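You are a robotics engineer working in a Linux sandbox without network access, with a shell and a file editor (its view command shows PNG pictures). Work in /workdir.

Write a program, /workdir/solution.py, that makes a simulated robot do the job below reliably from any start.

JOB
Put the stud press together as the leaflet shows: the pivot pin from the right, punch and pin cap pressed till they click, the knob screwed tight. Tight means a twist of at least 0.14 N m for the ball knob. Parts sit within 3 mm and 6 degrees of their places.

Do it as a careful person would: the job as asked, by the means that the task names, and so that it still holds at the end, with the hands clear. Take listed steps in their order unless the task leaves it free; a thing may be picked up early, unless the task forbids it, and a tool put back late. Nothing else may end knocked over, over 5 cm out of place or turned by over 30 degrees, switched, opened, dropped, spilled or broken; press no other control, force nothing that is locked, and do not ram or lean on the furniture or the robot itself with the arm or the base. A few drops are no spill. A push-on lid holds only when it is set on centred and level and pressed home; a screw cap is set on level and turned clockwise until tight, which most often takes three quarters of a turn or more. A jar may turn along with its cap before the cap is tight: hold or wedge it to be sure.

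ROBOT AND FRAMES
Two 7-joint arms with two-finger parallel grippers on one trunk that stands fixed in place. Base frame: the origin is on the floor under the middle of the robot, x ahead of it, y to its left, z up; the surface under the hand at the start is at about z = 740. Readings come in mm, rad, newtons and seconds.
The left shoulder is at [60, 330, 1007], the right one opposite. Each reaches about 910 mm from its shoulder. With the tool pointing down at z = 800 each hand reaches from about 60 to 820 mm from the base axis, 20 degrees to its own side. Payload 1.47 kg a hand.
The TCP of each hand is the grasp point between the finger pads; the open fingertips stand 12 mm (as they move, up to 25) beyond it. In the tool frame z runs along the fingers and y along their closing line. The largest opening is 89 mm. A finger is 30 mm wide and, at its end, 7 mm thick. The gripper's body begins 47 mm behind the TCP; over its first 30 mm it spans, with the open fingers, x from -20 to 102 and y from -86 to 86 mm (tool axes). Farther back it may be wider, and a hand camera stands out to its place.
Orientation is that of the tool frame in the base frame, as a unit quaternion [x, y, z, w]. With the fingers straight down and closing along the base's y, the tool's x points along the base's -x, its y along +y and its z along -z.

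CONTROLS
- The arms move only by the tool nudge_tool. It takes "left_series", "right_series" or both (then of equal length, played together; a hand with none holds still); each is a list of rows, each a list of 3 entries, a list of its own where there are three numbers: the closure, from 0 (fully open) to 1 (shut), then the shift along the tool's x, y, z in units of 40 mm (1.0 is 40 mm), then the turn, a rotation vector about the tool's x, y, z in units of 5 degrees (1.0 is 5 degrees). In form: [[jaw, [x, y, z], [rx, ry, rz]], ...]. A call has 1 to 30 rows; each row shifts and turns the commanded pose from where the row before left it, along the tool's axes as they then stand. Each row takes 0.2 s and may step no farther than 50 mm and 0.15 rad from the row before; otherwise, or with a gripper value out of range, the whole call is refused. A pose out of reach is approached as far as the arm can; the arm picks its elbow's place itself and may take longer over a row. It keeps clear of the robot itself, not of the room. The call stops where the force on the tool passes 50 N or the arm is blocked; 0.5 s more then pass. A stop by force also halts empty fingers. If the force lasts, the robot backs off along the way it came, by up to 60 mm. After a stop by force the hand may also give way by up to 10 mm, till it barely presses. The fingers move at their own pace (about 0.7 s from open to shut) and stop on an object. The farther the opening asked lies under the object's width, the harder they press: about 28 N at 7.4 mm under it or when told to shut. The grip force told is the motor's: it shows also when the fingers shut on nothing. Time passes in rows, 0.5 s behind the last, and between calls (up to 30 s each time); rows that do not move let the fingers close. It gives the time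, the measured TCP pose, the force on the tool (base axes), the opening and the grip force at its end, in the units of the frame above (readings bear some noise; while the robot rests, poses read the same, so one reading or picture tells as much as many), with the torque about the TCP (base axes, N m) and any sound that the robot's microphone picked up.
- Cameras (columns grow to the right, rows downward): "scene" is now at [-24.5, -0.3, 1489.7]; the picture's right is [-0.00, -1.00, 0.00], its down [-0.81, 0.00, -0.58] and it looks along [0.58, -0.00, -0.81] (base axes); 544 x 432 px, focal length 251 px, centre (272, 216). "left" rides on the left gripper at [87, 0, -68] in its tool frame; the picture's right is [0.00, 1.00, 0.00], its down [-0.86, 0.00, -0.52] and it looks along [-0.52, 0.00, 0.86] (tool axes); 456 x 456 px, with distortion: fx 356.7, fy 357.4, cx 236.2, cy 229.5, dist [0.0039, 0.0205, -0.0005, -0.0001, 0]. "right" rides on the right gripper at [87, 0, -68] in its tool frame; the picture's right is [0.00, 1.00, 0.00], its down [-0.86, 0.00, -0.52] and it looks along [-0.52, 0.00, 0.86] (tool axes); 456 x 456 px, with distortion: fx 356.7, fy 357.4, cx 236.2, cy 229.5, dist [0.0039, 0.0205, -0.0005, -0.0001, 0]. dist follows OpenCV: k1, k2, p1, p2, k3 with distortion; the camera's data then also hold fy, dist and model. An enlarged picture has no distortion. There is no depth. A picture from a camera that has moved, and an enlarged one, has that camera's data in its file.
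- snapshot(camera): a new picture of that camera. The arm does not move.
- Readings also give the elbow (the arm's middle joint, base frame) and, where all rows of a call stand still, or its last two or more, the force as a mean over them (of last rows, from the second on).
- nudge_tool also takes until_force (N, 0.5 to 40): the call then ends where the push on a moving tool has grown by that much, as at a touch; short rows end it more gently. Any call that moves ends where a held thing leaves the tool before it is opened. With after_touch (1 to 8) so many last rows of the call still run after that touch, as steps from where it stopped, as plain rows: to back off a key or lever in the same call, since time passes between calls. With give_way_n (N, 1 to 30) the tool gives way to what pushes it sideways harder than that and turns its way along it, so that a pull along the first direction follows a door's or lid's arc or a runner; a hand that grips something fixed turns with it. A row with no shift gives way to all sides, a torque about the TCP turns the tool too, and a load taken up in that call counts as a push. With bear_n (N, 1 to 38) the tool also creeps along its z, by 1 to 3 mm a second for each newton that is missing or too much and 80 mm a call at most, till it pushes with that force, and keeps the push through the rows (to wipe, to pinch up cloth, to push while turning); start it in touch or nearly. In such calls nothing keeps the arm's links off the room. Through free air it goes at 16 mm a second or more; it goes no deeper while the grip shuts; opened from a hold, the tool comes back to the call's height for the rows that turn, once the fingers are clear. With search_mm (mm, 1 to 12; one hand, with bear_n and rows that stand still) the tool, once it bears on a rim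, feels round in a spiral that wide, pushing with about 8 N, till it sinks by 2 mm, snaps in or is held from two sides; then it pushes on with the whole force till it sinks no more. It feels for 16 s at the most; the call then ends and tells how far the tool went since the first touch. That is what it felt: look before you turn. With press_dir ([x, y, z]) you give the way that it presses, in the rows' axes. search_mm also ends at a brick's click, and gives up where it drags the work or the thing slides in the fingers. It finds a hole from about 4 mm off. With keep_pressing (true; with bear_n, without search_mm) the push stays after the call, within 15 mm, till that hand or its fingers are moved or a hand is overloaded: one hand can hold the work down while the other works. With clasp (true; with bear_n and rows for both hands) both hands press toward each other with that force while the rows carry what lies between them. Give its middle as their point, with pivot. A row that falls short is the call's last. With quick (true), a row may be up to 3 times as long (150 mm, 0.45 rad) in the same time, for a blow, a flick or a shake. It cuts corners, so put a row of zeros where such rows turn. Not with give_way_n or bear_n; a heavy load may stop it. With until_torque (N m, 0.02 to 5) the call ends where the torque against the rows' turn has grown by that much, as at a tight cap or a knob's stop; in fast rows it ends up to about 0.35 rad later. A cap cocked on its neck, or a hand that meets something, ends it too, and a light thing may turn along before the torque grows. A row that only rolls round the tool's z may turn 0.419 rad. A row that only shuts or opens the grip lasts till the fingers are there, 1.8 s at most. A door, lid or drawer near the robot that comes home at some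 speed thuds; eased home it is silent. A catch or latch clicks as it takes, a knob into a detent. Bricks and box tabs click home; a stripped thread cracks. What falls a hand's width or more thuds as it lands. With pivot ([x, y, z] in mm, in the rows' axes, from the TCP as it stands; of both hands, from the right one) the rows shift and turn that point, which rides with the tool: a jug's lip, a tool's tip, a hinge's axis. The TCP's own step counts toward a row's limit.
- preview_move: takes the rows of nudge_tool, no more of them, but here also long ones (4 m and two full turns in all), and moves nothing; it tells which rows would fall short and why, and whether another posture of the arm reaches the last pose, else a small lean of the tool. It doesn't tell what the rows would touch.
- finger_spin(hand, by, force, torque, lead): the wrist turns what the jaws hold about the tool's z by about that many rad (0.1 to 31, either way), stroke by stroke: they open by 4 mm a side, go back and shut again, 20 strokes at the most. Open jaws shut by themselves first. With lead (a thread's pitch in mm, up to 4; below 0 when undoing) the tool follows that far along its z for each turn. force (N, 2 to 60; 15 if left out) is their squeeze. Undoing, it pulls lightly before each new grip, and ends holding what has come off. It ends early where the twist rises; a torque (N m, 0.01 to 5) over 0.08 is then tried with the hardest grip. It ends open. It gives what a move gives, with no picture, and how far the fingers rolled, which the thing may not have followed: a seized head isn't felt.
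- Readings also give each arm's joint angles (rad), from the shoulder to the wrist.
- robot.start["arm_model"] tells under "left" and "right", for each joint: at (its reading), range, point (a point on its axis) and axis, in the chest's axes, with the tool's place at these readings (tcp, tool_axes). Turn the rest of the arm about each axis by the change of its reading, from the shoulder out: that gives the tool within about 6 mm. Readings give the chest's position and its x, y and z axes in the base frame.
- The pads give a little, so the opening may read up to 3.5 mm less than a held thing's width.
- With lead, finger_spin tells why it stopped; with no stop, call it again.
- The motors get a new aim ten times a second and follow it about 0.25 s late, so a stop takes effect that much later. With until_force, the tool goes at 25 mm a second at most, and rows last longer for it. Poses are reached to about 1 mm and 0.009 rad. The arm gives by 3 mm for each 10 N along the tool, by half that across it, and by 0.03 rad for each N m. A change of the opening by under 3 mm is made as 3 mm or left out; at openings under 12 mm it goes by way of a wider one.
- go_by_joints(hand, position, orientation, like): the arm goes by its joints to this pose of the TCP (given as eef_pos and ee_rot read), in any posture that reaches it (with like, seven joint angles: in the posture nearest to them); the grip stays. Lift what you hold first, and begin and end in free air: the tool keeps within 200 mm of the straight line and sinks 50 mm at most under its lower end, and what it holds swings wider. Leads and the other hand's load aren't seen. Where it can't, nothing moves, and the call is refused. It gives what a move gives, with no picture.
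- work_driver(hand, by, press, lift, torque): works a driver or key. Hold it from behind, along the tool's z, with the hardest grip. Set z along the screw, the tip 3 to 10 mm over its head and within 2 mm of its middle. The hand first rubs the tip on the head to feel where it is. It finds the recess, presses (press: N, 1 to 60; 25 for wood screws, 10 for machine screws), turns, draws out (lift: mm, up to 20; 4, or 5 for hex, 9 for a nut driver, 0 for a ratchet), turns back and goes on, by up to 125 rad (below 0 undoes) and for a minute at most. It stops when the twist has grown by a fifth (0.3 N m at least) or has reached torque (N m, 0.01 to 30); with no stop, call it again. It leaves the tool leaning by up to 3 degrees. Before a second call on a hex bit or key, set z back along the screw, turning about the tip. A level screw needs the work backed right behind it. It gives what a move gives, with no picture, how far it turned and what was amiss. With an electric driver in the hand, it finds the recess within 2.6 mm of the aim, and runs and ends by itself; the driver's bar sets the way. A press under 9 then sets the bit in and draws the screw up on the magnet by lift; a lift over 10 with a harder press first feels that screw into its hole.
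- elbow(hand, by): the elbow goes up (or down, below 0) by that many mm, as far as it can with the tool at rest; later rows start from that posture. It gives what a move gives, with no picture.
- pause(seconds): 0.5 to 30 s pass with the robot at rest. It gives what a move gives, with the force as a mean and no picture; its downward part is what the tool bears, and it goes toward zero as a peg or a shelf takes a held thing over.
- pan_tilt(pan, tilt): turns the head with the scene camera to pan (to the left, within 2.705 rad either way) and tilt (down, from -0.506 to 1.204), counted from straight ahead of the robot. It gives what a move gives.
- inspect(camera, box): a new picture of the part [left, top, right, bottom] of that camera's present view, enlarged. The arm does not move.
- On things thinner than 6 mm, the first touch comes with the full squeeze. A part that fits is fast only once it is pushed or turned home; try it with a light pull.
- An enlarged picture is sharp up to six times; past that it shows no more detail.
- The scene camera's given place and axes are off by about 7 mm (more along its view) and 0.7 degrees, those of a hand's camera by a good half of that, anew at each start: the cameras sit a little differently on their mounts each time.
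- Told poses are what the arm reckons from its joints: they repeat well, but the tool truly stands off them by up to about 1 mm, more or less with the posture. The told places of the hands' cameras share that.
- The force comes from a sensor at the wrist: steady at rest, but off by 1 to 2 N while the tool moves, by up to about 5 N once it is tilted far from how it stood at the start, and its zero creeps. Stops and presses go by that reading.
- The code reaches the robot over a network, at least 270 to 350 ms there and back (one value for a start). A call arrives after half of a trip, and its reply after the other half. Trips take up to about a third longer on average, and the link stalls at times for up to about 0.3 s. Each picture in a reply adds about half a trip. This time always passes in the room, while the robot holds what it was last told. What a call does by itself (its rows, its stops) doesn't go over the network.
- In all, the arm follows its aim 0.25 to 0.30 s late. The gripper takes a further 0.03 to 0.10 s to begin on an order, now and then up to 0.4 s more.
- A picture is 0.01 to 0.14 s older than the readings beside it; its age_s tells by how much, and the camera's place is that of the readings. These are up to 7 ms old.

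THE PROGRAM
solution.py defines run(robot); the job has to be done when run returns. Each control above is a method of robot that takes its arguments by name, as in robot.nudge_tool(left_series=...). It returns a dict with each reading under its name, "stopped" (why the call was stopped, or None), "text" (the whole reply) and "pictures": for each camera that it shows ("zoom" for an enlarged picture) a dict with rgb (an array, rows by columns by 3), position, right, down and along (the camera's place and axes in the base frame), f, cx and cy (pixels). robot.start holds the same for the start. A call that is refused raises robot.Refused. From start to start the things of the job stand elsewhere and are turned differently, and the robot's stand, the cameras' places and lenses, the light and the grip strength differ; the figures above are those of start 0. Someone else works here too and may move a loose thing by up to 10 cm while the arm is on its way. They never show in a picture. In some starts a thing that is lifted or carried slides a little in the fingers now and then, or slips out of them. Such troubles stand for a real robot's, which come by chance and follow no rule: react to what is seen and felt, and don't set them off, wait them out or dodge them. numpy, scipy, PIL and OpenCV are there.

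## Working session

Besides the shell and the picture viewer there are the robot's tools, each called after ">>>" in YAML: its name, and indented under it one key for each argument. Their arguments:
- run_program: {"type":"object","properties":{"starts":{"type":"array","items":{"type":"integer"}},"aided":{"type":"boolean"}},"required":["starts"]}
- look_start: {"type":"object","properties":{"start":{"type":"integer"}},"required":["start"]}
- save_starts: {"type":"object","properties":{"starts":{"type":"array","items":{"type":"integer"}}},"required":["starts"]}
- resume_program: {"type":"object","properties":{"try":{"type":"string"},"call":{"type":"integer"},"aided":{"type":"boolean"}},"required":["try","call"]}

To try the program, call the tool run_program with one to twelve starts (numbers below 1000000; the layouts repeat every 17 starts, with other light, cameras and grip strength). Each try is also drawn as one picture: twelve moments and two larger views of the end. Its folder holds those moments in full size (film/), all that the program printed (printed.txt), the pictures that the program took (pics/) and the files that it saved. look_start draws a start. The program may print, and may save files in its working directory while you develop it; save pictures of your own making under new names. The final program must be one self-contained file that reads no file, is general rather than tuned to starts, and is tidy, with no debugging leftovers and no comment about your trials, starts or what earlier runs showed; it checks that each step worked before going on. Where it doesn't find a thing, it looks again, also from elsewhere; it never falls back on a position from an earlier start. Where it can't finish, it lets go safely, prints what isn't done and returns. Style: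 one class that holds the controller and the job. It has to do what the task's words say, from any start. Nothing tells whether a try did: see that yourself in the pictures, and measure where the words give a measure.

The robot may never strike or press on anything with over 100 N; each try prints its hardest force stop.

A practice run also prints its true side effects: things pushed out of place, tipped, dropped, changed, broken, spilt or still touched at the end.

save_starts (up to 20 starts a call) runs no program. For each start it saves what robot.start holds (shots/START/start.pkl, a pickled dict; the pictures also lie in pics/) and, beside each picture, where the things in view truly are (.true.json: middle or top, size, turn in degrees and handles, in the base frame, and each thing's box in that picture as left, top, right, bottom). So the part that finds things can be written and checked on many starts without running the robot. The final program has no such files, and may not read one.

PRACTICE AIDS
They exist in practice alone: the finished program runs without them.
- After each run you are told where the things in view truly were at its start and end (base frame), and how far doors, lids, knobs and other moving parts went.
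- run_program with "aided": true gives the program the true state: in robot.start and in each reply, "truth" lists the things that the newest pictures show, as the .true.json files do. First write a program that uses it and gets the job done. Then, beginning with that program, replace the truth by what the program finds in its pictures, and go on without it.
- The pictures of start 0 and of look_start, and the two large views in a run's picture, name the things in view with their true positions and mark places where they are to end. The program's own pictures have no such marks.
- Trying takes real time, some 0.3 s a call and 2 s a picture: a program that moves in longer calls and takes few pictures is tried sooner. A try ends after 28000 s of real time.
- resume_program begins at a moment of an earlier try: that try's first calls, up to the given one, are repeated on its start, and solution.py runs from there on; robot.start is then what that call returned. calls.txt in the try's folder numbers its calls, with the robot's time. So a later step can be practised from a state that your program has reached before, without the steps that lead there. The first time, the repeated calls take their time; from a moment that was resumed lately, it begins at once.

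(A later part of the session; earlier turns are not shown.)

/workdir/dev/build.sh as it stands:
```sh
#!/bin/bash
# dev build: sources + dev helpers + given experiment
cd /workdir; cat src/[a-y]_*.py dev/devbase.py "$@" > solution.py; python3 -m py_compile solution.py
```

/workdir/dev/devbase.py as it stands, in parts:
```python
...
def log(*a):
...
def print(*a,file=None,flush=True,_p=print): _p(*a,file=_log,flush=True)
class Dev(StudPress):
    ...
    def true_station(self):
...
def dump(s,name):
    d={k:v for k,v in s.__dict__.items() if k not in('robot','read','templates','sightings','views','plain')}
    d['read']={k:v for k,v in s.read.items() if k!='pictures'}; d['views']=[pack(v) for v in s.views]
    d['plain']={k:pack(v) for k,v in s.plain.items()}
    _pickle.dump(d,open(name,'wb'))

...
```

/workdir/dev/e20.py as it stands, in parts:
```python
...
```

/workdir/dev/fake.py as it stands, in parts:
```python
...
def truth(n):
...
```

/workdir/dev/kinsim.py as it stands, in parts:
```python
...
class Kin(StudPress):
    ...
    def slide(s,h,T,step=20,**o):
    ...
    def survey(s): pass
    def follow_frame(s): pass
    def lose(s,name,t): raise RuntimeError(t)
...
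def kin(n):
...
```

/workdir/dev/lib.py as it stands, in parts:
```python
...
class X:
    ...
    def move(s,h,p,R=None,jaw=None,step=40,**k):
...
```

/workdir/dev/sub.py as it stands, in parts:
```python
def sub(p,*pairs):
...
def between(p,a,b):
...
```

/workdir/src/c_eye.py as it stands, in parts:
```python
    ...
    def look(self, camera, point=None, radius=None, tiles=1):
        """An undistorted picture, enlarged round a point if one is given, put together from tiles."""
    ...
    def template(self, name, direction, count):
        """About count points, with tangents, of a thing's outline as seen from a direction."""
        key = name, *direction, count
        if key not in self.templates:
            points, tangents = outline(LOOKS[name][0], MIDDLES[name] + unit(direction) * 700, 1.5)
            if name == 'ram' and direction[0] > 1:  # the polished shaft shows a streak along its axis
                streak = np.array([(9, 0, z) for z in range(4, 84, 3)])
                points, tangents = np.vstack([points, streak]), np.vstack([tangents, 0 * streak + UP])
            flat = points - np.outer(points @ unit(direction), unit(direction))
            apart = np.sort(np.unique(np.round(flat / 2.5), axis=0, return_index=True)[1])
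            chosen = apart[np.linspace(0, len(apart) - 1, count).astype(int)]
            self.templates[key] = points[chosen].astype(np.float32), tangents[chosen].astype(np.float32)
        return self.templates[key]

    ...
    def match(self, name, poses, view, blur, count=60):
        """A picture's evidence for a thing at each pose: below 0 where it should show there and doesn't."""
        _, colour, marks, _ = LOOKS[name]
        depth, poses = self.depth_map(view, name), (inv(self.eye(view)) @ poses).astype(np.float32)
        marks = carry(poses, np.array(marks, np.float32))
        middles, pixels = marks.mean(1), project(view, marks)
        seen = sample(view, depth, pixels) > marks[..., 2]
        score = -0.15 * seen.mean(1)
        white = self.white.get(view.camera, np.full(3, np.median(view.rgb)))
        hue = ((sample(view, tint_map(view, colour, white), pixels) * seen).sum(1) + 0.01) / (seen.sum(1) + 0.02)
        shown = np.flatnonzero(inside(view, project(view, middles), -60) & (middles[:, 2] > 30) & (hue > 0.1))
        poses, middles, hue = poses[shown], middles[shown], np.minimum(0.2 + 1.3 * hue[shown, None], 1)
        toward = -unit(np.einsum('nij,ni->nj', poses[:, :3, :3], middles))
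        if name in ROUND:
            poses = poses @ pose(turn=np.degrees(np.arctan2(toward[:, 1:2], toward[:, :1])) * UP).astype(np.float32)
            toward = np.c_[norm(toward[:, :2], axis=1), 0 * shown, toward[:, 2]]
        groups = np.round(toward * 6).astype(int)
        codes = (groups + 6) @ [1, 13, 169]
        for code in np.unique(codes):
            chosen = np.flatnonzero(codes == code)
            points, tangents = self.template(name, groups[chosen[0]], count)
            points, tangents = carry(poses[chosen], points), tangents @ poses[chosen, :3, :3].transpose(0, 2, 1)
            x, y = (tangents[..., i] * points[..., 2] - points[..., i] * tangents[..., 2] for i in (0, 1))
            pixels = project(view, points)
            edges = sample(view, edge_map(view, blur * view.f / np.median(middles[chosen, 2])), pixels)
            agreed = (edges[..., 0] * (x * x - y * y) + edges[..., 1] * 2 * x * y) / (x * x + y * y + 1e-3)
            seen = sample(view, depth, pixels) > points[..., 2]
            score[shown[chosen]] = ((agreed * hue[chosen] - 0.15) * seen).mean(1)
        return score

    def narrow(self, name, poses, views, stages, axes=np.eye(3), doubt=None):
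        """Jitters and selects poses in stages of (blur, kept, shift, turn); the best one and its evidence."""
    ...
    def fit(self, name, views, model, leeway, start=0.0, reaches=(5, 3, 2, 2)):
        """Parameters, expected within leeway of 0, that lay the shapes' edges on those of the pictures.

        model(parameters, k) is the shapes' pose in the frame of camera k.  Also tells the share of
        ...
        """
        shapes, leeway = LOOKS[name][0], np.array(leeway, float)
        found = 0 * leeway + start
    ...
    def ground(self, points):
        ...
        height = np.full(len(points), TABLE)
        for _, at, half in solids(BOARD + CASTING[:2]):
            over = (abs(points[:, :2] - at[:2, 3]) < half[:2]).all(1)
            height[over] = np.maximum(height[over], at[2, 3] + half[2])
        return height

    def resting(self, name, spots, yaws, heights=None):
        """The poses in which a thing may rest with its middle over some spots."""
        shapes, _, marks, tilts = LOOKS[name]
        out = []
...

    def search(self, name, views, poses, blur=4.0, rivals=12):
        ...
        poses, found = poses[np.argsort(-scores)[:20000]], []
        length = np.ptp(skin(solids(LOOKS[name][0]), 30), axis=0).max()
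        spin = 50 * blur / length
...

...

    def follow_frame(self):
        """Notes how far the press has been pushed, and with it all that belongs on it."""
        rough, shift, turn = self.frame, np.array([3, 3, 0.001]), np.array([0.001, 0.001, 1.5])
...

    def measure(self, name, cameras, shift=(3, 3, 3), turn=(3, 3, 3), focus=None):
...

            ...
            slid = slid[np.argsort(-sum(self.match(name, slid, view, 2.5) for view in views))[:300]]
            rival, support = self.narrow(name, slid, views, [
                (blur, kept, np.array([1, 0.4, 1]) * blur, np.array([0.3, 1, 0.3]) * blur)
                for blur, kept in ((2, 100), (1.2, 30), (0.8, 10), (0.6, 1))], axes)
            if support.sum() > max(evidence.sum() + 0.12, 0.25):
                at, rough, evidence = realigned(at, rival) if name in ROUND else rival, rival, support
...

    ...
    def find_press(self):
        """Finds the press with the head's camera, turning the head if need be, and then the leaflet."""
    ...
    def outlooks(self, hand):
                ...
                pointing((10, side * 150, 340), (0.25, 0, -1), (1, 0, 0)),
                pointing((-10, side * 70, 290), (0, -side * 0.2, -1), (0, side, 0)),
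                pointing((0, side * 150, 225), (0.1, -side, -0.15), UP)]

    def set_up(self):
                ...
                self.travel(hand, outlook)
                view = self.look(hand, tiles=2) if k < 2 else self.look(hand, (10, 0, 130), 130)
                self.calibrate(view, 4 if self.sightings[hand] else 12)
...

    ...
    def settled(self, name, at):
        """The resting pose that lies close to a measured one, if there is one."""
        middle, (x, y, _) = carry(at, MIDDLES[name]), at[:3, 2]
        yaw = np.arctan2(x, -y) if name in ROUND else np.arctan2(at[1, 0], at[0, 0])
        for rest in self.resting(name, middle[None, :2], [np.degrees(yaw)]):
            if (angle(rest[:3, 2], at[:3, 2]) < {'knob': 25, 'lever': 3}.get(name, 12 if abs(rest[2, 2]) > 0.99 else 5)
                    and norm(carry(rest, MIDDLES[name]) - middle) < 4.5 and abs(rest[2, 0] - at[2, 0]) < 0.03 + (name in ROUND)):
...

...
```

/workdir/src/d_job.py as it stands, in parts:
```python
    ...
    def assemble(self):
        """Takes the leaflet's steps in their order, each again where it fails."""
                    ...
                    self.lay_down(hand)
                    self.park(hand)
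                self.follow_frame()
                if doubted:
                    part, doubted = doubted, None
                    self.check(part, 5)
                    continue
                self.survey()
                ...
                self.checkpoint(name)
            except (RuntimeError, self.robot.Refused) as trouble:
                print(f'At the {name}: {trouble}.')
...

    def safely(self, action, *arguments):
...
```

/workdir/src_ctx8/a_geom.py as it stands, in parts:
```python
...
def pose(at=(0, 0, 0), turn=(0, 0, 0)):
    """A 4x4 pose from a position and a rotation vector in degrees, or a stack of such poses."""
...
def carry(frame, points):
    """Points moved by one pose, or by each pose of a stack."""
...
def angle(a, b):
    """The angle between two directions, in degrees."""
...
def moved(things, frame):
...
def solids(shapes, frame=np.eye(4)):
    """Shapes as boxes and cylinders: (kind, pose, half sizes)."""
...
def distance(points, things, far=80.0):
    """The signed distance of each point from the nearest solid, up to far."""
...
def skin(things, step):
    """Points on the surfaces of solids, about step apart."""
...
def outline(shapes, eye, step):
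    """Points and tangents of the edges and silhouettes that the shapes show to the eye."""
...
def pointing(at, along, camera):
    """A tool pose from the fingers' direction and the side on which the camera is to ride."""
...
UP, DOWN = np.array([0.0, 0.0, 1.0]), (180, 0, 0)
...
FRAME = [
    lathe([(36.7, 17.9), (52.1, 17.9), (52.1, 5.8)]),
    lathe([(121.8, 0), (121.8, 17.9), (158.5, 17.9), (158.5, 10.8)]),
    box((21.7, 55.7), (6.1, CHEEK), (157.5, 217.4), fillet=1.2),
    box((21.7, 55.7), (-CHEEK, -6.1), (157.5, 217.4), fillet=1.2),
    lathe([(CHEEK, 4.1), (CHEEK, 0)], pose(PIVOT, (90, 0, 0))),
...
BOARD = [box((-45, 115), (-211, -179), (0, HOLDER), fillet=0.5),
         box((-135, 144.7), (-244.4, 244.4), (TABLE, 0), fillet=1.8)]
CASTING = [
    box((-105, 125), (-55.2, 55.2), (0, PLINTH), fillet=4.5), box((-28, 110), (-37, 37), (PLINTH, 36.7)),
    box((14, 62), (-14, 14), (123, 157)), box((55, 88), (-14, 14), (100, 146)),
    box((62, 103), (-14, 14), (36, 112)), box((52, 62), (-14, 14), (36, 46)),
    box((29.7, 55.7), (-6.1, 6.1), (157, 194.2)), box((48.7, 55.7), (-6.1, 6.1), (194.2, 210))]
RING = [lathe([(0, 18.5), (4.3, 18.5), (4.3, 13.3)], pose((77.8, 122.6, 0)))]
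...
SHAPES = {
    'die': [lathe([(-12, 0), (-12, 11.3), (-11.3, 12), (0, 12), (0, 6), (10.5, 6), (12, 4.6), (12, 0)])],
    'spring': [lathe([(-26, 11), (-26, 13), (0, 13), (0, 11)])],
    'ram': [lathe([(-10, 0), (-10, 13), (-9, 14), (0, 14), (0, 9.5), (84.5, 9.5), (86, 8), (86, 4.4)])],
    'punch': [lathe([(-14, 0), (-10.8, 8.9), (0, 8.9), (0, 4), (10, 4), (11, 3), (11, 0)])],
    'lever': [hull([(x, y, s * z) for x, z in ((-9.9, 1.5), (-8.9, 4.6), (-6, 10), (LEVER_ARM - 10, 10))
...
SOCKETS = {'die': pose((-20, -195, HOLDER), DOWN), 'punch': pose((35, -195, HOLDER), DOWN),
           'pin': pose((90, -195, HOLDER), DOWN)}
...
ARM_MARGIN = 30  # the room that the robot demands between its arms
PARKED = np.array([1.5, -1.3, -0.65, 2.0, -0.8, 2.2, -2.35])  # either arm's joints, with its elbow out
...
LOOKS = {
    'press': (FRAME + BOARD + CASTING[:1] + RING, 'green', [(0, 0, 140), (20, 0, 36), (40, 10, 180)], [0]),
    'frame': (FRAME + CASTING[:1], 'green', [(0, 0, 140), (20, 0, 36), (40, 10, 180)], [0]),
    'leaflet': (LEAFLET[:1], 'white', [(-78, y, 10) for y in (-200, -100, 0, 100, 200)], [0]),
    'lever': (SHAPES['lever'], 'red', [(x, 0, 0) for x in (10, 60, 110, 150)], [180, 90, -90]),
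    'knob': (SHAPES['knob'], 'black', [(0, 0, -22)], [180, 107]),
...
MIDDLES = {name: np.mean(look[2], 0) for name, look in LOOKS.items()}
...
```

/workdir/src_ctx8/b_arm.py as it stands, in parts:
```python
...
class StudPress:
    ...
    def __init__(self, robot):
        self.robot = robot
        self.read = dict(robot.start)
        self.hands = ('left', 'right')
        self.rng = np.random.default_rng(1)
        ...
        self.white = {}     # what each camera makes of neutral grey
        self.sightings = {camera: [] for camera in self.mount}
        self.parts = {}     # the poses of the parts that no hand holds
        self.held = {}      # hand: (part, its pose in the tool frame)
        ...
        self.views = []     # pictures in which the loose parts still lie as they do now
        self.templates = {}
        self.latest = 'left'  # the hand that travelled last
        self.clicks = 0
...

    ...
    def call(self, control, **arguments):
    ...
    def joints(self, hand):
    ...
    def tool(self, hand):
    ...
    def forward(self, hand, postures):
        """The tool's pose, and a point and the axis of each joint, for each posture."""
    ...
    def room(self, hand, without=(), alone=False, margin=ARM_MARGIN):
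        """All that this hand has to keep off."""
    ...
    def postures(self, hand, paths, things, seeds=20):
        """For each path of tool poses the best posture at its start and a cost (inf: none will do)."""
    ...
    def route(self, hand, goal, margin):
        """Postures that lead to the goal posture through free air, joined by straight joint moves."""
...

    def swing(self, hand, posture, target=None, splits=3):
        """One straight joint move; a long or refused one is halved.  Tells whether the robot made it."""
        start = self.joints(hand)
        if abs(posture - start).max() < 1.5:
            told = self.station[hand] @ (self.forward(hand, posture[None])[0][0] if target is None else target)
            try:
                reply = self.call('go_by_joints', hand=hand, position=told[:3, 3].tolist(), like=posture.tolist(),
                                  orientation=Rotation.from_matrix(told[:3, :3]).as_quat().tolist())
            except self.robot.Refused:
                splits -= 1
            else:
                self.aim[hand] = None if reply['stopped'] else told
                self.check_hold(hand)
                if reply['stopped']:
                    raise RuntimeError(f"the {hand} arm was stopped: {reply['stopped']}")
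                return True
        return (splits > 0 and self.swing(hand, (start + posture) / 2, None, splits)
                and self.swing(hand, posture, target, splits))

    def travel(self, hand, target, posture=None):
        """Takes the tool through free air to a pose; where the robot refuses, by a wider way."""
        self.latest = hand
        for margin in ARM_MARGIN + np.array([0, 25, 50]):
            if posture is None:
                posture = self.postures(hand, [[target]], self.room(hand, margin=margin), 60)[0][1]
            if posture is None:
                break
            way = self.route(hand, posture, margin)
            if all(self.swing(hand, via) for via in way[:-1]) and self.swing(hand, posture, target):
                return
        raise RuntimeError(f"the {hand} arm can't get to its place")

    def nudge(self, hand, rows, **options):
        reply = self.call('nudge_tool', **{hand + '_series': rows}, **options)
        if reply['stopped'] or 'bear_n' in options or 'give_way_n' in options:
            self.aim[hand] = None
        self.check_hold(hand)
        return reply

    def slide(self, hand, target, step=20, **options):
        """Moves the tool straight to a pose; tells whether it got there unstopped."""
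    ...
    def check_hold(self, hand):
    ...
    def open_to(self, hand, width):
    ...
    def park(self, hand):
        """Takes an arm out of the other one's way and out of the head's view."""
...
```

```bash
cd /workdir && cat dev/replay.py dev/state.py dev/offl.py | cut -c1-260; cat dev/kinrand.py | cut -c1-260
```

```text
# offline: re-run measure() on saved pictures
exec(open('/workdir/dev/offl.py').read())
class Re(StudPress):
    def body(s,hand,posture=None,margin=0): return solids(sum(gripper(s.width(hand)),[]),s.tool(hand))
    def look(s,camera,*a,**k): return picture(camera,s.pics[camera],sum((moved(s.body(h),s.station[h]) for h in s.hands),[]))
    def note(s,name,views,at,rough,fine,ev,sh): s.last=(views,at,rough,fine,ev,sh)
    def load(s,run,ids,widths):
        s.pics={}
        for cam,i in ids.items():
            d=json.load(open(f'/workdir/runs/{run}/pics/{i:03d}_zoom.json')); d['rgb']=np.array(Image.open(f'/workdir/runs/{run}/pics/{i:03d}_zoom.png').convert('RGB')); s.pics[cam]=d
            if cam!='scene':
                T=picture(cam,d).told@inv(CAMERA); s.read[cam+'_eef_pos']=T[:3,3]; s.read[cam+'_ee_rot']=Rotation.from_matrix(T[:3,:3]).as_quat(); s.read[cam+'_grip_width']=widths[cam]
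def restate(run,name):
    d=pickle.load(open(f'/workdir/runs/{run}/s_{name}.pkl','rb')); s=Re(Fake(0))
    for k in('views','plain'): d.pop(k)
    s.__dict__.update(d); return s
import glob,re,json
def at_M(run,k,ck):
    """state with the pictures of measurement k"""
    s=restate(run,ck); n=0; last=[]; w={'left':89,'right':89}
    for l in open(f'/workdir/runs/{run}/log.txt'):
        m=re.match(r'#\d+ inspect (\w+)',l)
        if m: last.append((m[1],n)); n+=1
        m=re.match(r'#\d+ t\d+ \w+ ([lr]) .* w ([\d.]+) F',l)
        if m: w['left' if m[1]=='l' else 'right']=float(m[2])
        m=re.match(r'  M(\d+) (\w+) (\w*) at',l)
        if m and int(m[1])==k: break
    fs=sorted(glob.glob(f'/workdir/runs/{run}/pics/*_zoom.json'),key=lambda f:int(f.split('/')[-1].split('_')[0]))
    s.load(run,{c:int(fs[i].split('/')[-1].split('_')[0]) for c,i in last[-len(m[3]):]},w); s.plain=dict.fromkeys(s.pics); s.line=l.strip()
    return s
# offline: load a checkpoint of a run into a Kin robot
import sys
_a=sys.argv; sys.argv=['x']; __name__='x'
exec(open('/workdir/dev/kinsim.py').read()); sys.argv=_a
def state(path,n):
    d=pickle.load(open(path,'rb')); s=Kin(Fake(n)); s.robot.start.update({k:d['read'][k] for k in('arm_model','chest axes','chest position')})
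    for k in('views','plain'): d.pop(k)
    s.__dict__.update(d); s.picks=[]; s.out=[]; s.t=time.time(); return s
exec(open('/workdir/dev/fake.py').read())
import time
from PIL import Image
np.set_printoptions(precision=2,suppress=True,linewidth=170)
NAMES={'cup die':'die','return spring':'spring','press ram':'ram','stud punch':'punch','press lever':'lever','pivot pin':'pin','pin cap':'cap','ball knob':'knob','stud press leaflet':'leaflet','press frame':'press'}
def load(n,run='016'):
    st,V,T=pickle.load(open(f'/workdir/runs/{run}_start{n}/views.pkl','rb'))
    r=Fake(0); r.start=st; s=StudPress(r); T={NAMES[k]:v for k,v in T.items() if k in NAMES}
    c=T['press']['centre']; S=s.S0=pose((c[0]-10,c[1],749)); s.T=T
    s.station={k:S for k in ('left','right','scene')}; P=[]
    for cam,told,f,c,rgb,read,_ in V:
        s.read=read
        P.append(picture(cam,dict(position=told[:3,3],right=told[:3,0],down=told[:3,1],along=told[:3,2],f=f,cx=c[0]+.5,cy=c[1]+.5,rgb=rgb),sum((moved(s.body(h),S) for h in s.hands),[])))
        P[-1].raw=rgb; P[-1].tool={h:S@s.tool(h) for h in s.hands}
    return s,P
def draw(s,view,items,crop=None,scale=2,name='press'):
    im=cv2.resize(np.ascontiguousarray(getattr(view,'raw',view.rgb.astype(np.uint8))),None,fx=scale,fy=scale,interpolation=cv2.INTER_CUBIC)
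    E=s.eye(view)
    for shapes,at in items:
        p,_=outline(shapes,(inv(at)@E)[:3,3],2.0); p=carry(at,p); p=p[cover(p,E[:3,3],s.screens(view,name))==0]
        for u in (project(view, carry(inv(E),p))+.5)*scale-.5:
            if 0<=u[0]<im.shape[1]-1 and 0<=u[1]<im.shape[0]-1: im[int(u[1]+.5),int(u[0]+.5)]=(255,0,255)
    if crop is not None:
        u=(project(view, carry(inv(E),np.array(crop[0],float)))*scale).astype(int); r=crop[1]
        im=np.array(Image.fromarray(im).crop((u[0]-r,u[1]-r,u[0]+r,u[1]+r)))
    return im
def sheet(ims,cols,out='/tmp/m.png'):
    w=max(i.shape[1] for i in ims); h=max(i.shape[0] for i in ims)
    M=Image.new('RGB',(w*cols,h*((len(ims)+cols-1)//cols)))
    for k,i in enumerate(ims): M.paste(Image.fromarray(i),(w*(k%cols),h*(k//cols)))
    M.save(out)
def calib(s,P,show=False):
    s.station={k:pose((0,0,749)) for k in s.station}; s.parts=dict(SOCKETS)
    spots=np.mgrid[250:800:12,-400:400:12].reshape(2,-1).T
    at,sc=s.search('press',P[:1],s.resting('press',spots,np.arange(-24,25,4),heights=119),10)
    s.station['scene']=s.station['scene']@at
    ok=[s.calibrate(P[1],5)]
    for h,i in (('right',6),('left',10)):
        s.station[h]=s.station['scene']
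        for k in range(4):
            ok.append(s.calibrate(P[i+k],(12,6,4,3)[k]))
        if show:
            D=inv(s.S0)@s.station[h]; M=s.mount[h]
            print('  ',h,D[:3,3],Rotation.from_matrix(D[:3,:3]).as_rotvec(degrees=True),'mount',M[:3,3],Rotation.from_matrix(M[:3,:3]).as_rotvec(degrees=True))
    if not all(ok): print('CALIB FAIL',ok)
def unpack(d):
    v=SimpleNamespace(**d); v.raw=cv2.imdecode(v.rgb,1); v.rgb=v.raw.astype(np.float32)+2; v.image=np.sqrt(v.rgb*(120/np.median(v.rgb)))*16; return v
def state(path):
    d=pickle.load(open(glob.glob(f'/workdir/runs/{path}')[0],'rb')); r=Fake(0); s=StudPress(r); s.__dict__.update(d)
    s.views=[unpack(v) for v in s.views]; s.plain={k:unpack(v) for k,v in s.plain.items()}
    r.start=dict(r.start,**{k:s.read[k] for k in('arm_model','chest axes','chest position')})
    s.T={NAMES[k]:v for k,v in getattr(s,'truth',{}).items() if k in NAMES}
    return s
# random displaced / fallen parts: can their step be done?   kinrand.py seed secs [names]   env UP=1: only moved (same tilt)
import os,io,contextlib
exec(open('/workdir/dev/kinsim.py').read().split("V=False")[0])
class Done(Exception): pass
def case(seed,names):
    rng=np.random.default_rng(seed); ORDER=list(SHAPES)
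    n=rng.integers(17); name=rng.choice(names or ORDER); s=kin(n); step='lever' if name=='pin' else name
    for k in ORDER[:ORDER.index(step)]: s.parts[k]=GOALS[k]; s.done.append(k)
    old=s.parts.pop(name); mid=carry(old,MIDDLES[name]); up=os.environ.get('UP')
    for _ in range(500):
        a,r=rng.uniform(0,6.3),rng.uniform(20,100) if up else rng.uniform(0,70); spot=mid[:2]+r*np.array([np.cos(a),np.sin(a)])
        rests=s.resting(name,spot[None],[rng.uniform(0,360)]); k=np.argmin(abs(rests[:,2,2]-old[2,2])) if up else rng.integers(len(rests)); at=rests[k].astype(float); tilt=LOOKS[name][3][k]
        if up and name=='lever': at=pose(np.r_[spot-mid[:2],0])@old
        if name=='ram' and tilt in(65,45,180) and not up: continue
        P=carry(at,skin(solids(SHAPES[name]),4))
        obst=[t for t in s.fixtures() if t[2][1]<200]+solids(NEIGHBOURS+s.leaflet)
        gap=distance(P,obst).min()
        if gap>8 and distance(P,solids(BOARD)).min()>-0.6: break
    s.parts[name]=at
    def cp(x): raise Done
    s.checkpoint=cp; s.info=f"{seed} {name} {tilt} L{n} {spot.round().astype(int).tolist()} yaw {round(np.degrees(np.arctan2(at[1,0],at[0,0])))} gap {gap:.0f}"
    return s,name
if __name__=='__main__':
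    seed=int(sys.argv[1]); t0=time.time()
    while time.time()-t0<float(sys.argv[2]):
        s,name=case(seed,sys.argv[3:]); seed+=1; t=time.time(); o=io.StringIO()
        try:
            with contextlib.redirect_stdout(o): s.assemble(); r='FAIL'
        except Done: r='ok'
        msg=[l.strip()[7:] for l in o.getvalue().split('\n') if l]
        print(r,s.info,''.join(s.picks)[:60],round(time.time()-t),sorted(set(msg))[:3] or '',flush=True)
```

```bash
cd /workdir && cp -r src src_ctx10
cat > /tmp/ed.py <<'EOF'
exec(open('/workdir/dev/sub.py').read())
sub('src/c_eye.py',
("""        for _, at, half in solids(BOARD + CASTING[:2]):
            over = (abs(points[:, :2] - at[:2, 3]) < half[:2]).all(1)
""","""        for _, at, half in solids(BOARD) + solids(CASTING[:2], self.frame):
            over = (abs((points[:, :2] - at[:2, 3]) @ at[:2, :2]) < half[:2]).all(1)
"""),
("""        middle, (x, y, _) = carry(at, MIDDLES[name]), at[:3, 2]
""","""        middle, (x, y, _) = carry(at, MIDDLES[name]), at[:3, 2]
        if name in SOCKETS and norm(carry(SOCKETS[name], MIDDLES[name]) - middle) < 4.5 and angle(at[:3, 2], -UP) < 15:
            return SOCKETS[name]
"""),
("outline(LOOKS[name][0], MIDDLES[name] + unit","outline(self.looks[name][0], MIDDLES[name] + unit"),
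("_, colour, marks, _ = LOOKS[name]","_, colour, marks, _ = self.looks[name]"),
("shapes, leeway = LOOKS[name][0], np.array","shapes, leeway = self.looks[name][0], np.array"),
("shapes, _, marks, tilts = LOOKS[name]","shapes, _, marks, tilts = self.looks[name]"),
("skin(solids(LOOKS[name][0]), 30)","skin(solids(self.looks[name][0]), 30)"),
("""            self.park(hand)
        self.find_press()
""","""            self.park(hand)
        shapes, colour, marks, tilts = LOOKS['frame']
        self.looks['press'] = moved(shapes, self.frame) + BOARD + RING, colour, carry(self.frame, np.array(marks)), tilts
        self.templates, self.sightings = {}, {camera: [] for camera in self.plain}
        self.find_press()
"""),
("""                pointing((-10, side * 70, 290), (0, -side * 0.2, -1), (0, side, 0)),
                pointing((0, side * 150, 225), (0.1, -side, -0.15), UP)]
""","""                self.frame @ pointing((-10, side * 70, 290), (0, -side * 0.2, -1), (0, side, 0)),
                self.frame @ pointing((0, side * 150, 225), (0.1, -side, -0.15), UP)]
"""),
("self.look(hand, (10, 0, 130), 130)","self.look(hand, carry(self.frame, np.array([10, 0, 130])), 130)"),
("""    def follow_frame(self):
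""","""    def press_moved(self, hand):
        \"\"\"Whether the head's camera, or else the hand's, shows the press elsewhere than it was.\"\"\"
        shifts = np.mgrid[-110:111:5, -110:111:5, 0:1].reshape(3, -1).T
        near, scores = norm(shifts, axis=1) < 20, 0
        for camera in 'scene', hand:
            view = self.look(camera, carry(self.frame, MIDDLES['frame']), 260)
            scores = scores + self.match('frame', pose(shifts) @ self.frame, view, 3)
            print('lead', camera, scores[near].max().round(2), scores[~near].max().round(2), shifts[scores.argmax()])
            if scores[near].max() > scores[~near].max() + 0.03:
                return False
        return scores[near].max() < scores[~near].max() - 0.05

    def follow_frame(self):
"""),
("""            rival, support = self.narrow(name, slid, views, [
                (blur, kept, np.array([1, 0.4, 1]) * blur, np.array([0.3, 1, 0.3]) * blur)
                for blur, kept in ((2, 100), (1.2, 30), (0.8, 10), (0.6, 1))], axes)
""","""            pinched = carry(inv(at), pads[None, :3, 3])
            rival, support = self.narrow(name, slid, views, [
                (blur, kept, np.array([1, 0.4, 1]) * blur, np.array([0.3, 1, 0.3]) * blur)
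                for blur, kept in ((2, 100), (1.2, 30), (0.8, 10), (0.6, 1))], axes,
                lambda poses: 0.008 * norm(carry(poses, pinched)[:, 0] - pads[:3, 3], axis=1))
"""))
sub('src/a_geom.py',
("    'press': (FRAME + BOARD + CASTING[:1] + RING, 'green',","    'press': (FRAME + CASTING[:1] + BOARD + RING, 'green',"))
sub('src/b_arm.py',
("""        self.sightings = {camera: [] for camera in self.mount}
""","""        self.sightings = {}  # each camera's pictures of the press, with the pose at which they show it
"""),
("""        self.templates = {}
""","""        self.looks = dict(LOOKS)
        self.templates = {}
"""),
(between('src/b_arm.py',"    def swing(","    def nudge("),
'''    def swing(self, hand, posture, target=None, splits=3):
        """One straight joint move; a long or refused one is halved.  Tells whether the robot made it."""
        start = self.joints(hand)
        if abs(posture - start).max() < 1.5:
            told = self.station[hand] @ (self.forward(hand, posture[None])[0][0] if target is None else target)
            try:
                reply = self.call('go_by_joints', hand=hand, position=told[:3, 3].tolist(), like=posture.tolist(),
                                  orientation=Rotation.from_matrix(told[:3, :3]).as_quat().tolist())
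            except self.robot.Refused:
                splits -= 1
            else:
                self.aim[hand] = None if reply['stopped'] else told
                self.check_hold(hand)
                if reply['stopped'] or 'leant' in reply['text']:
                    raise RuntimeError(f'the {hand} arm met something on its way')
                return True
        return (splits > 0 and self.swing(hand, (start + posture) / 2, None, splits)
                and self.swing(hand, posture, target, splits))

    def approach(self, hand, posture, target=None):
        """A swing that is taken back if it meets something, or leads toward a press that has been moved."""
        start, before = self.joints(hand), self.tool(hand)[:3, 3]
        try:
            made = self.swing(hand, posture, target)
            gaps = distance(np.array([before, self.tool(hand)[:3, 3]]), solids(FRAME + CASTING, self.frame), 400)
            if made and gaps[1] < min(200, gaps[0] - 20) and self.press_moved(hand):
                raise RuntimeError('the press is no longer where it was')
        except RuntimeError:
            self.safely(self.swing, hand, start)
            self.follow_frame()
            raise
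        return made

    def travel(self, hand, target, posture=None):
        """Takes the tool through free air to a pose; where the robot refuses, by a wider way."""
        self.latest, move = hand, self.swing if posture is PARKED else self.approach
        for margin in ARM_MARGIN + np.array([0, 25, 50]):
            if posture is None:
                posture = self.postures(hand, [[target]], self.room(hand, margin=margin), 60)[0][1]
            if posture is None:
                break
            way = self.route(hand, posture, margin)
            if all(move(hand, via) for via in way[:-1]) and move(hand, posture, target):
                return
        raise RuntimeError(f"the {hand} arm can't get to its place")

'''))
s=open('src/d_job.py').read()
s=s.replace("except (RuntimeError, self.robot.Refused) as trouble","except self.troubles as trouble")
open('src/d_job.py','w').write(s)
sub('src/b_arm.py',("""        self.read = dict(robot.start)
""","""        self.troubles = RuntimeError, ValueError, LookupError, robot.Refused
        self.read = dict(robot.start)
"""))
sub('dev/devbase.py',("not in('robot','read',","not in('robot','troubles','read',"))
EOF
python3 /tmp/ed.py && dev/build.sh dev/e8.py && grep -n "sightings\|class Fake" -A0 dev/*.py | head
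```

```text
dev/ba.py:18:        for k in range(4): D.append([s,P[i+k],s.sightings[h][k][1],n,h])
--
dev/devbase.py:77:    d={k:v for k,v in s.__dict__.items() if k not in('robot','troubles','read','templates','sightings','views','plain')}
--
dev/e4.py:5:        D=inv(s.S0)@s.station[h]; log(h,D[:3,3],Rotation.from_matrix(D[:3,:3]).as_rotvec(degrees=True),s.mount[h][:3,3],len(s.sightings[h]))
--
dev/fake.py:5:class Fake:
```

```bash
cd /workdir && cat dev/fake.py | cut -c1-200 && sed -i 's/^    def follow_frame(s): pass/    def follow_frame(s): pass\n    def press_moved(s,h): s.pm=getattr(s,"pm",0)+1; return False/' dev/kinsim.py && cat > dev/kinmove.py <<'EOF'
# the frame displaced by someone else: can the job be done?  kinmove.py seed secs
import os,io,contextlib
exec(open('/workdir/dev/kinsim.py').read().split("V=False")[0])
def case(seed):
    rng=np.random.default_rng(seed); n=rng.integers(17); s=kin(n)
    for _ in range(2000):
        a,r=rng.uniform(0,6.3),rng.uniform(40,100); F=pose((r*np.cos(a),r*np.sin(a),0))
        P=carry(F,skin(solids(CASTING[:1]),5))
        obst=solids(BOARD[:1])+[t for k,v in s.parts.items() for t in solids(SHAPES[k],v)]+solids(s.leaflet)
        if distance(P,obst).min()>8: break
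    s.frame=F; s.goals={k:F@g for k,g in s.goals.items()}; s.info=f'{seed} L{n} {F[:2,3].round().astype(int).tolist()}'
    return s
if __name__=='__main__':
    seed=int(sys.argv[1]); t0=time.time()
    while time.time()-t0<float(sys.argv[2]):
        s=case(seed); seed+=1; t=time.time(); o=io.StringIO()
        with contextlib.redirect_stdout(o): s.assemble()
        msg=[l.strip()[7:] for l in o.getvalue().split('\n') if l]
        print('ok' if len(s.done)==8 else 'FAIL',s.info,' '.join(x.rsplit(':',1)[0].split(':')[1] for x in s.out),'pm',s.pm,round(time.time()-t),sorted(set(msg))[:3] or '',flush=True)
EOF
export OMP_NUM_THREADS=1; (timeout 560 python3 dev/kinmove.py 0 420 > /tmp/km0.txt 2>&1 &) ; timeout 560 python3 dev/kinmove.py 100 420 > /tmp/km1.txt 2>&1; sleep 20; cut -c1-250 /tmp/km0.txt /tmp/km1.txt
```

```text
import pickle, json, sys, glob, os
import numpy as np
src=''.join(open(f).read() for f in sorted(glob.glob('/workdir/src/[a-y]_*.py')))
exec(compile(src,'src','exec'))
class Fake:
    class Refused(Exception): pass
    def __init__(s,n):
        s.start=pickle.load(open(f'/workdir/shots/{n}/start.pkl','rb'))
def truth(n):
    out={}
    for f in glob.glob(f'/workdir/shots/{n}/pics/*.true.json'):
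        d=json.load(open(f))
        for t in (d if isinstance(d,list) else d.get('things',d.get('truth'))): out[t['name']]=t
    return out
def make(n):
    s=StudPress(Fake(n)); t=truth(n); c=t['press frame']['centre']; S=pose((c[0]-10,c[1],749))
    s.station={'left':S,'right':S,'scene':S}; s.parts=dict(SOCKETS); s.S0=S; s.T=t
    return s
ok 0 L14 [-56, -15] l0 l1 r1l0 r1l5r0l0 l0r0 r13l0 l0 pm 32 44 
ok 1 L8 [47, -14] l0 l1 r2l0 r1l5r0l0 l0r0 l0 r0 pm 30 39 
ok 2 L14 [-93, -7] l0 l1 r1l0 r1l5r0l0 l0r0 r13l0 l0 pm 31 46 
ok 3 L13 [-39, -23] r3l7r0 l1 r1l0 r1l5r0l0 l0r0 l0 l0 pm 32 53 
ok 4 L12 [-90, -26] l0 l1 r2l0 r1l5r0l0 l2r0 l0 l0 pm 30 39 
ok 5 L11 [-10, 42] r0 l1 l3r0 r1l5r0l0 l0r0 l0 l0 pm 28 38 
ok 6 L7 [-35, 52] r0 l1 l1r0 r1l5r0l0 l0r0 l0 l0 pm 31 37 
ok 7 L16 [9, 57] r0 l1 l1r0 r1l5r0l0 l0r0 l0 l0 pm 30 35 
ok 8 L12 [59, -4] r0 l1 r2l0 r1l5r0l0 l0r0 l0 l0 pm 27 33 
ok 9 L7 [-18, 74] r0 l1 l1r0 r1l5r0l0 l0r0 l0 l0 pm 29 33 
ok 10 L13 [42, 57] r3l7r0 l0 r1l0 r1l5r0l0 l0r0 l0 l0 pm 28 45 
ok 100 L13 [-47, -33] r3l7r0 l1 r1l0 r1l5r0l5r0l0 l0r0 l0 l0 pm 39 64 ['punch: no free way for the right arm.']
ok 101 L5 [92, 18] l0 l1 r7l0 r1l5r0l0 l2r0 l0 l0 pm 29 40 
ok 102 L7 [-91, 20] l0 l1 l1r0 r1l5r0l0 l0r0 l0 l0 pm 29 43 
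ok 103 L9 [8, 50] r0 r1 l3r0 r1l5r0l0 l0r0 l0 r6v[0, -50]r0 pm 33 42 
ok 104 L11 [44, 44] r0 l1 l3r0 r1l5r0l0 l0r0 l0 l0 pm 27 38 
ok 105 L4 [46, -2] r0 l0 l1r0 r1l5r0l0 l0r0 l0 l0 pm 31 38 
ok 106 L9 [46, 12] r0 l0 l3r0 r1l5r0l0 l0r0 l0 r0 pm 28 38 
ok 107 L1 [-70, 9] l0 r1 l1r0 r1l5r0l5r0l0 l0r0 l2 l0 pm 28 53 ['lever: no free way for the right arm.', 'punch: no room to fit the punch.', 'ute right 5 6.7']
FAIL 108 L0 [-31, -35] l0 l3 l1r0 r1l5r0l5r0l0 pm 26 36 ['lever: no hand can take the lever.', 'punch: no room to lay the punch down.']
ok 109 L9 [17, 46] r0 r1 l3r0 r1l5r0l0 l0r0 l0 r4v[0, -75]r0 pm 32 38 
```

```bash
cd /workdir && python3 - <<'EOF'
exec(open('/workdir/dev/fake.py').read())
for n in range(17):
    t=truth(n); c=np.array(t['press frame']['centre'])
    print(n,c[:2],{k.split()[-1]:(np.array(v['centre'])[:2]-c[:2]+(10,0)).astype(int).tolist() for k,v in t.items() if k in('press ram','press lever','return spring','ball knob','pin cap')})
EOF
```

```text
0 [480. -40.] {'spring': [170, 101], 'ram': [46, 151], 'lever': [7, -115], 'cap': [-7, 177], 'knob': [-67, 94]}
1 [430.  10.] {'spring': [-112, 107], 'ram': [-21, 234], 'lever': [-65, -108], 'cap': [-145, 159], 'knob': [-80, 167]}
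2 [430.  10.] {'spring': [-68, 221], 'ram': [41, 121], 'lever': [80, -132], 'cap': [-19, 177], 'knob': [-116, 94]}
3 [480. -40.] {'spring': [-123, 141], 'ram': [203, 236], 'lever': [-45, -147], 'cap': [-40, 150], 'knob': [13, 96]}
4 [430.  60.] {'spring': [-119, 223], 'ram': [119, 147], 'lever': [7, -115], 'cap': [-5, 228], 'knob': [12, 179]}
5 [530.  60.] {'spring': [97, 236], 'ram': [-114, 174], 'lever': [110, -127], 'cap': [-13, 154], 'knob': [-101, 101]}
6 [480. -40.] {'spring': [-87, 191], 'ram': [100, 96], 'lever': [7, -115], 'cap': [-30, 228], 'knob': [-5, 160]}
7 [530.  10.] {'spring': [35, 207], 'ram': [133, 230], 'lever': [7, -115], 'cap': [-131, 222], 'knob': [-37, 157]}
8 [430.  10.] {'spring': [114, 102], 'ram': [-187, 50], 'lever': [-74, -130], 'cap': [14, 236], 'knob': [-107, 148]}
9 [430.  60.] {'spring': [-111, 185], 'ram': [192, 140], 'lever': [7, -115], 'cap': [-47, 158], 'knob': [-124, 99]}
10 [480.  10.] {'spring': [32, 177], 'ram': [-85, 105], 'lever': [6, -115], 'cap': [-12, 180], 'knob': [-2, 112]}
11 [480. -40.] {'spring': [-74, 147], 'ram': [205, 74], 'lever': [7, -115], 'cap': [-22, 237], 'knob': [-128, 154]}
12 [480. -40.] {'spring': [-129, 154], 'ram': [-207, 70], 'lever': [17, -112], 'cap': [-78, 242], 'knob': [-12, 153]}
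13 [480. -40.] {'spring': [136, 150], 'ram': [-97, -144], 'lever': [43, -127], 'cap': [-24, 173], 'knob': [-150, 154]}
14 [530. -40.] {'spring': [12, 95], 'ram': [160, -10], 'lever': [7, -115], 'cap': [-168, 167], 'knob': [-61, 132]}
15 [480.  10.] {'spring': [135, 131], 'ram': [8, 145], 'lever': [-106, -110], 'cap': [-102, 187], 'knob': [-82, 134]}
16 [430.  10.] {'spring': [-87, 218], 'ram': [64, 186], 'lever': [6, -115], 'cap': [-24, 214], 'knob': [-14, 148]}
```

```bash
cd /workdir && sed '/^def run/,$d' dev/e20.py > dev/e22.py && cat >> dev/e22.py <<'EOF'
class Shove(Dev):
    """practice: the press is shoved, unknown to the controller, half-way through the set-up"""
    shoved=False
    def outlooks(self,hand):
        if hand=='right' and not self.shoved:
            self.shoved=True; T=pointing((-130,3,160),(0,0,-1),(0,1,0))
            self.open_to('left',0); self.travel('left',T); self.slide('left',pose((0,0,-128))@T)
            self.slide('left',pose((75,0,-128))@T,4); self.slide('left',pose((55,0,-128))@T,10); self.slide('left',pose((30,0,150))@T); self.open_to('left',89); self.park('left'); log('SHOVED')
        return super().outlooks(hand)
def run(robot):
    c=tuple(int(x) for x in [t for t in robot.start['truth'] if t['name']=='press frame'][0]['centre'][:2])
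    s={(480,10):Shove,(480,-40):Drop,(430,60):Drop}.get(c,Dev)(robot)
    s.S0=s.true_station()
    s.run()
EOF
dev/build.sh dev/e22.py
```

```text
(no output)
```

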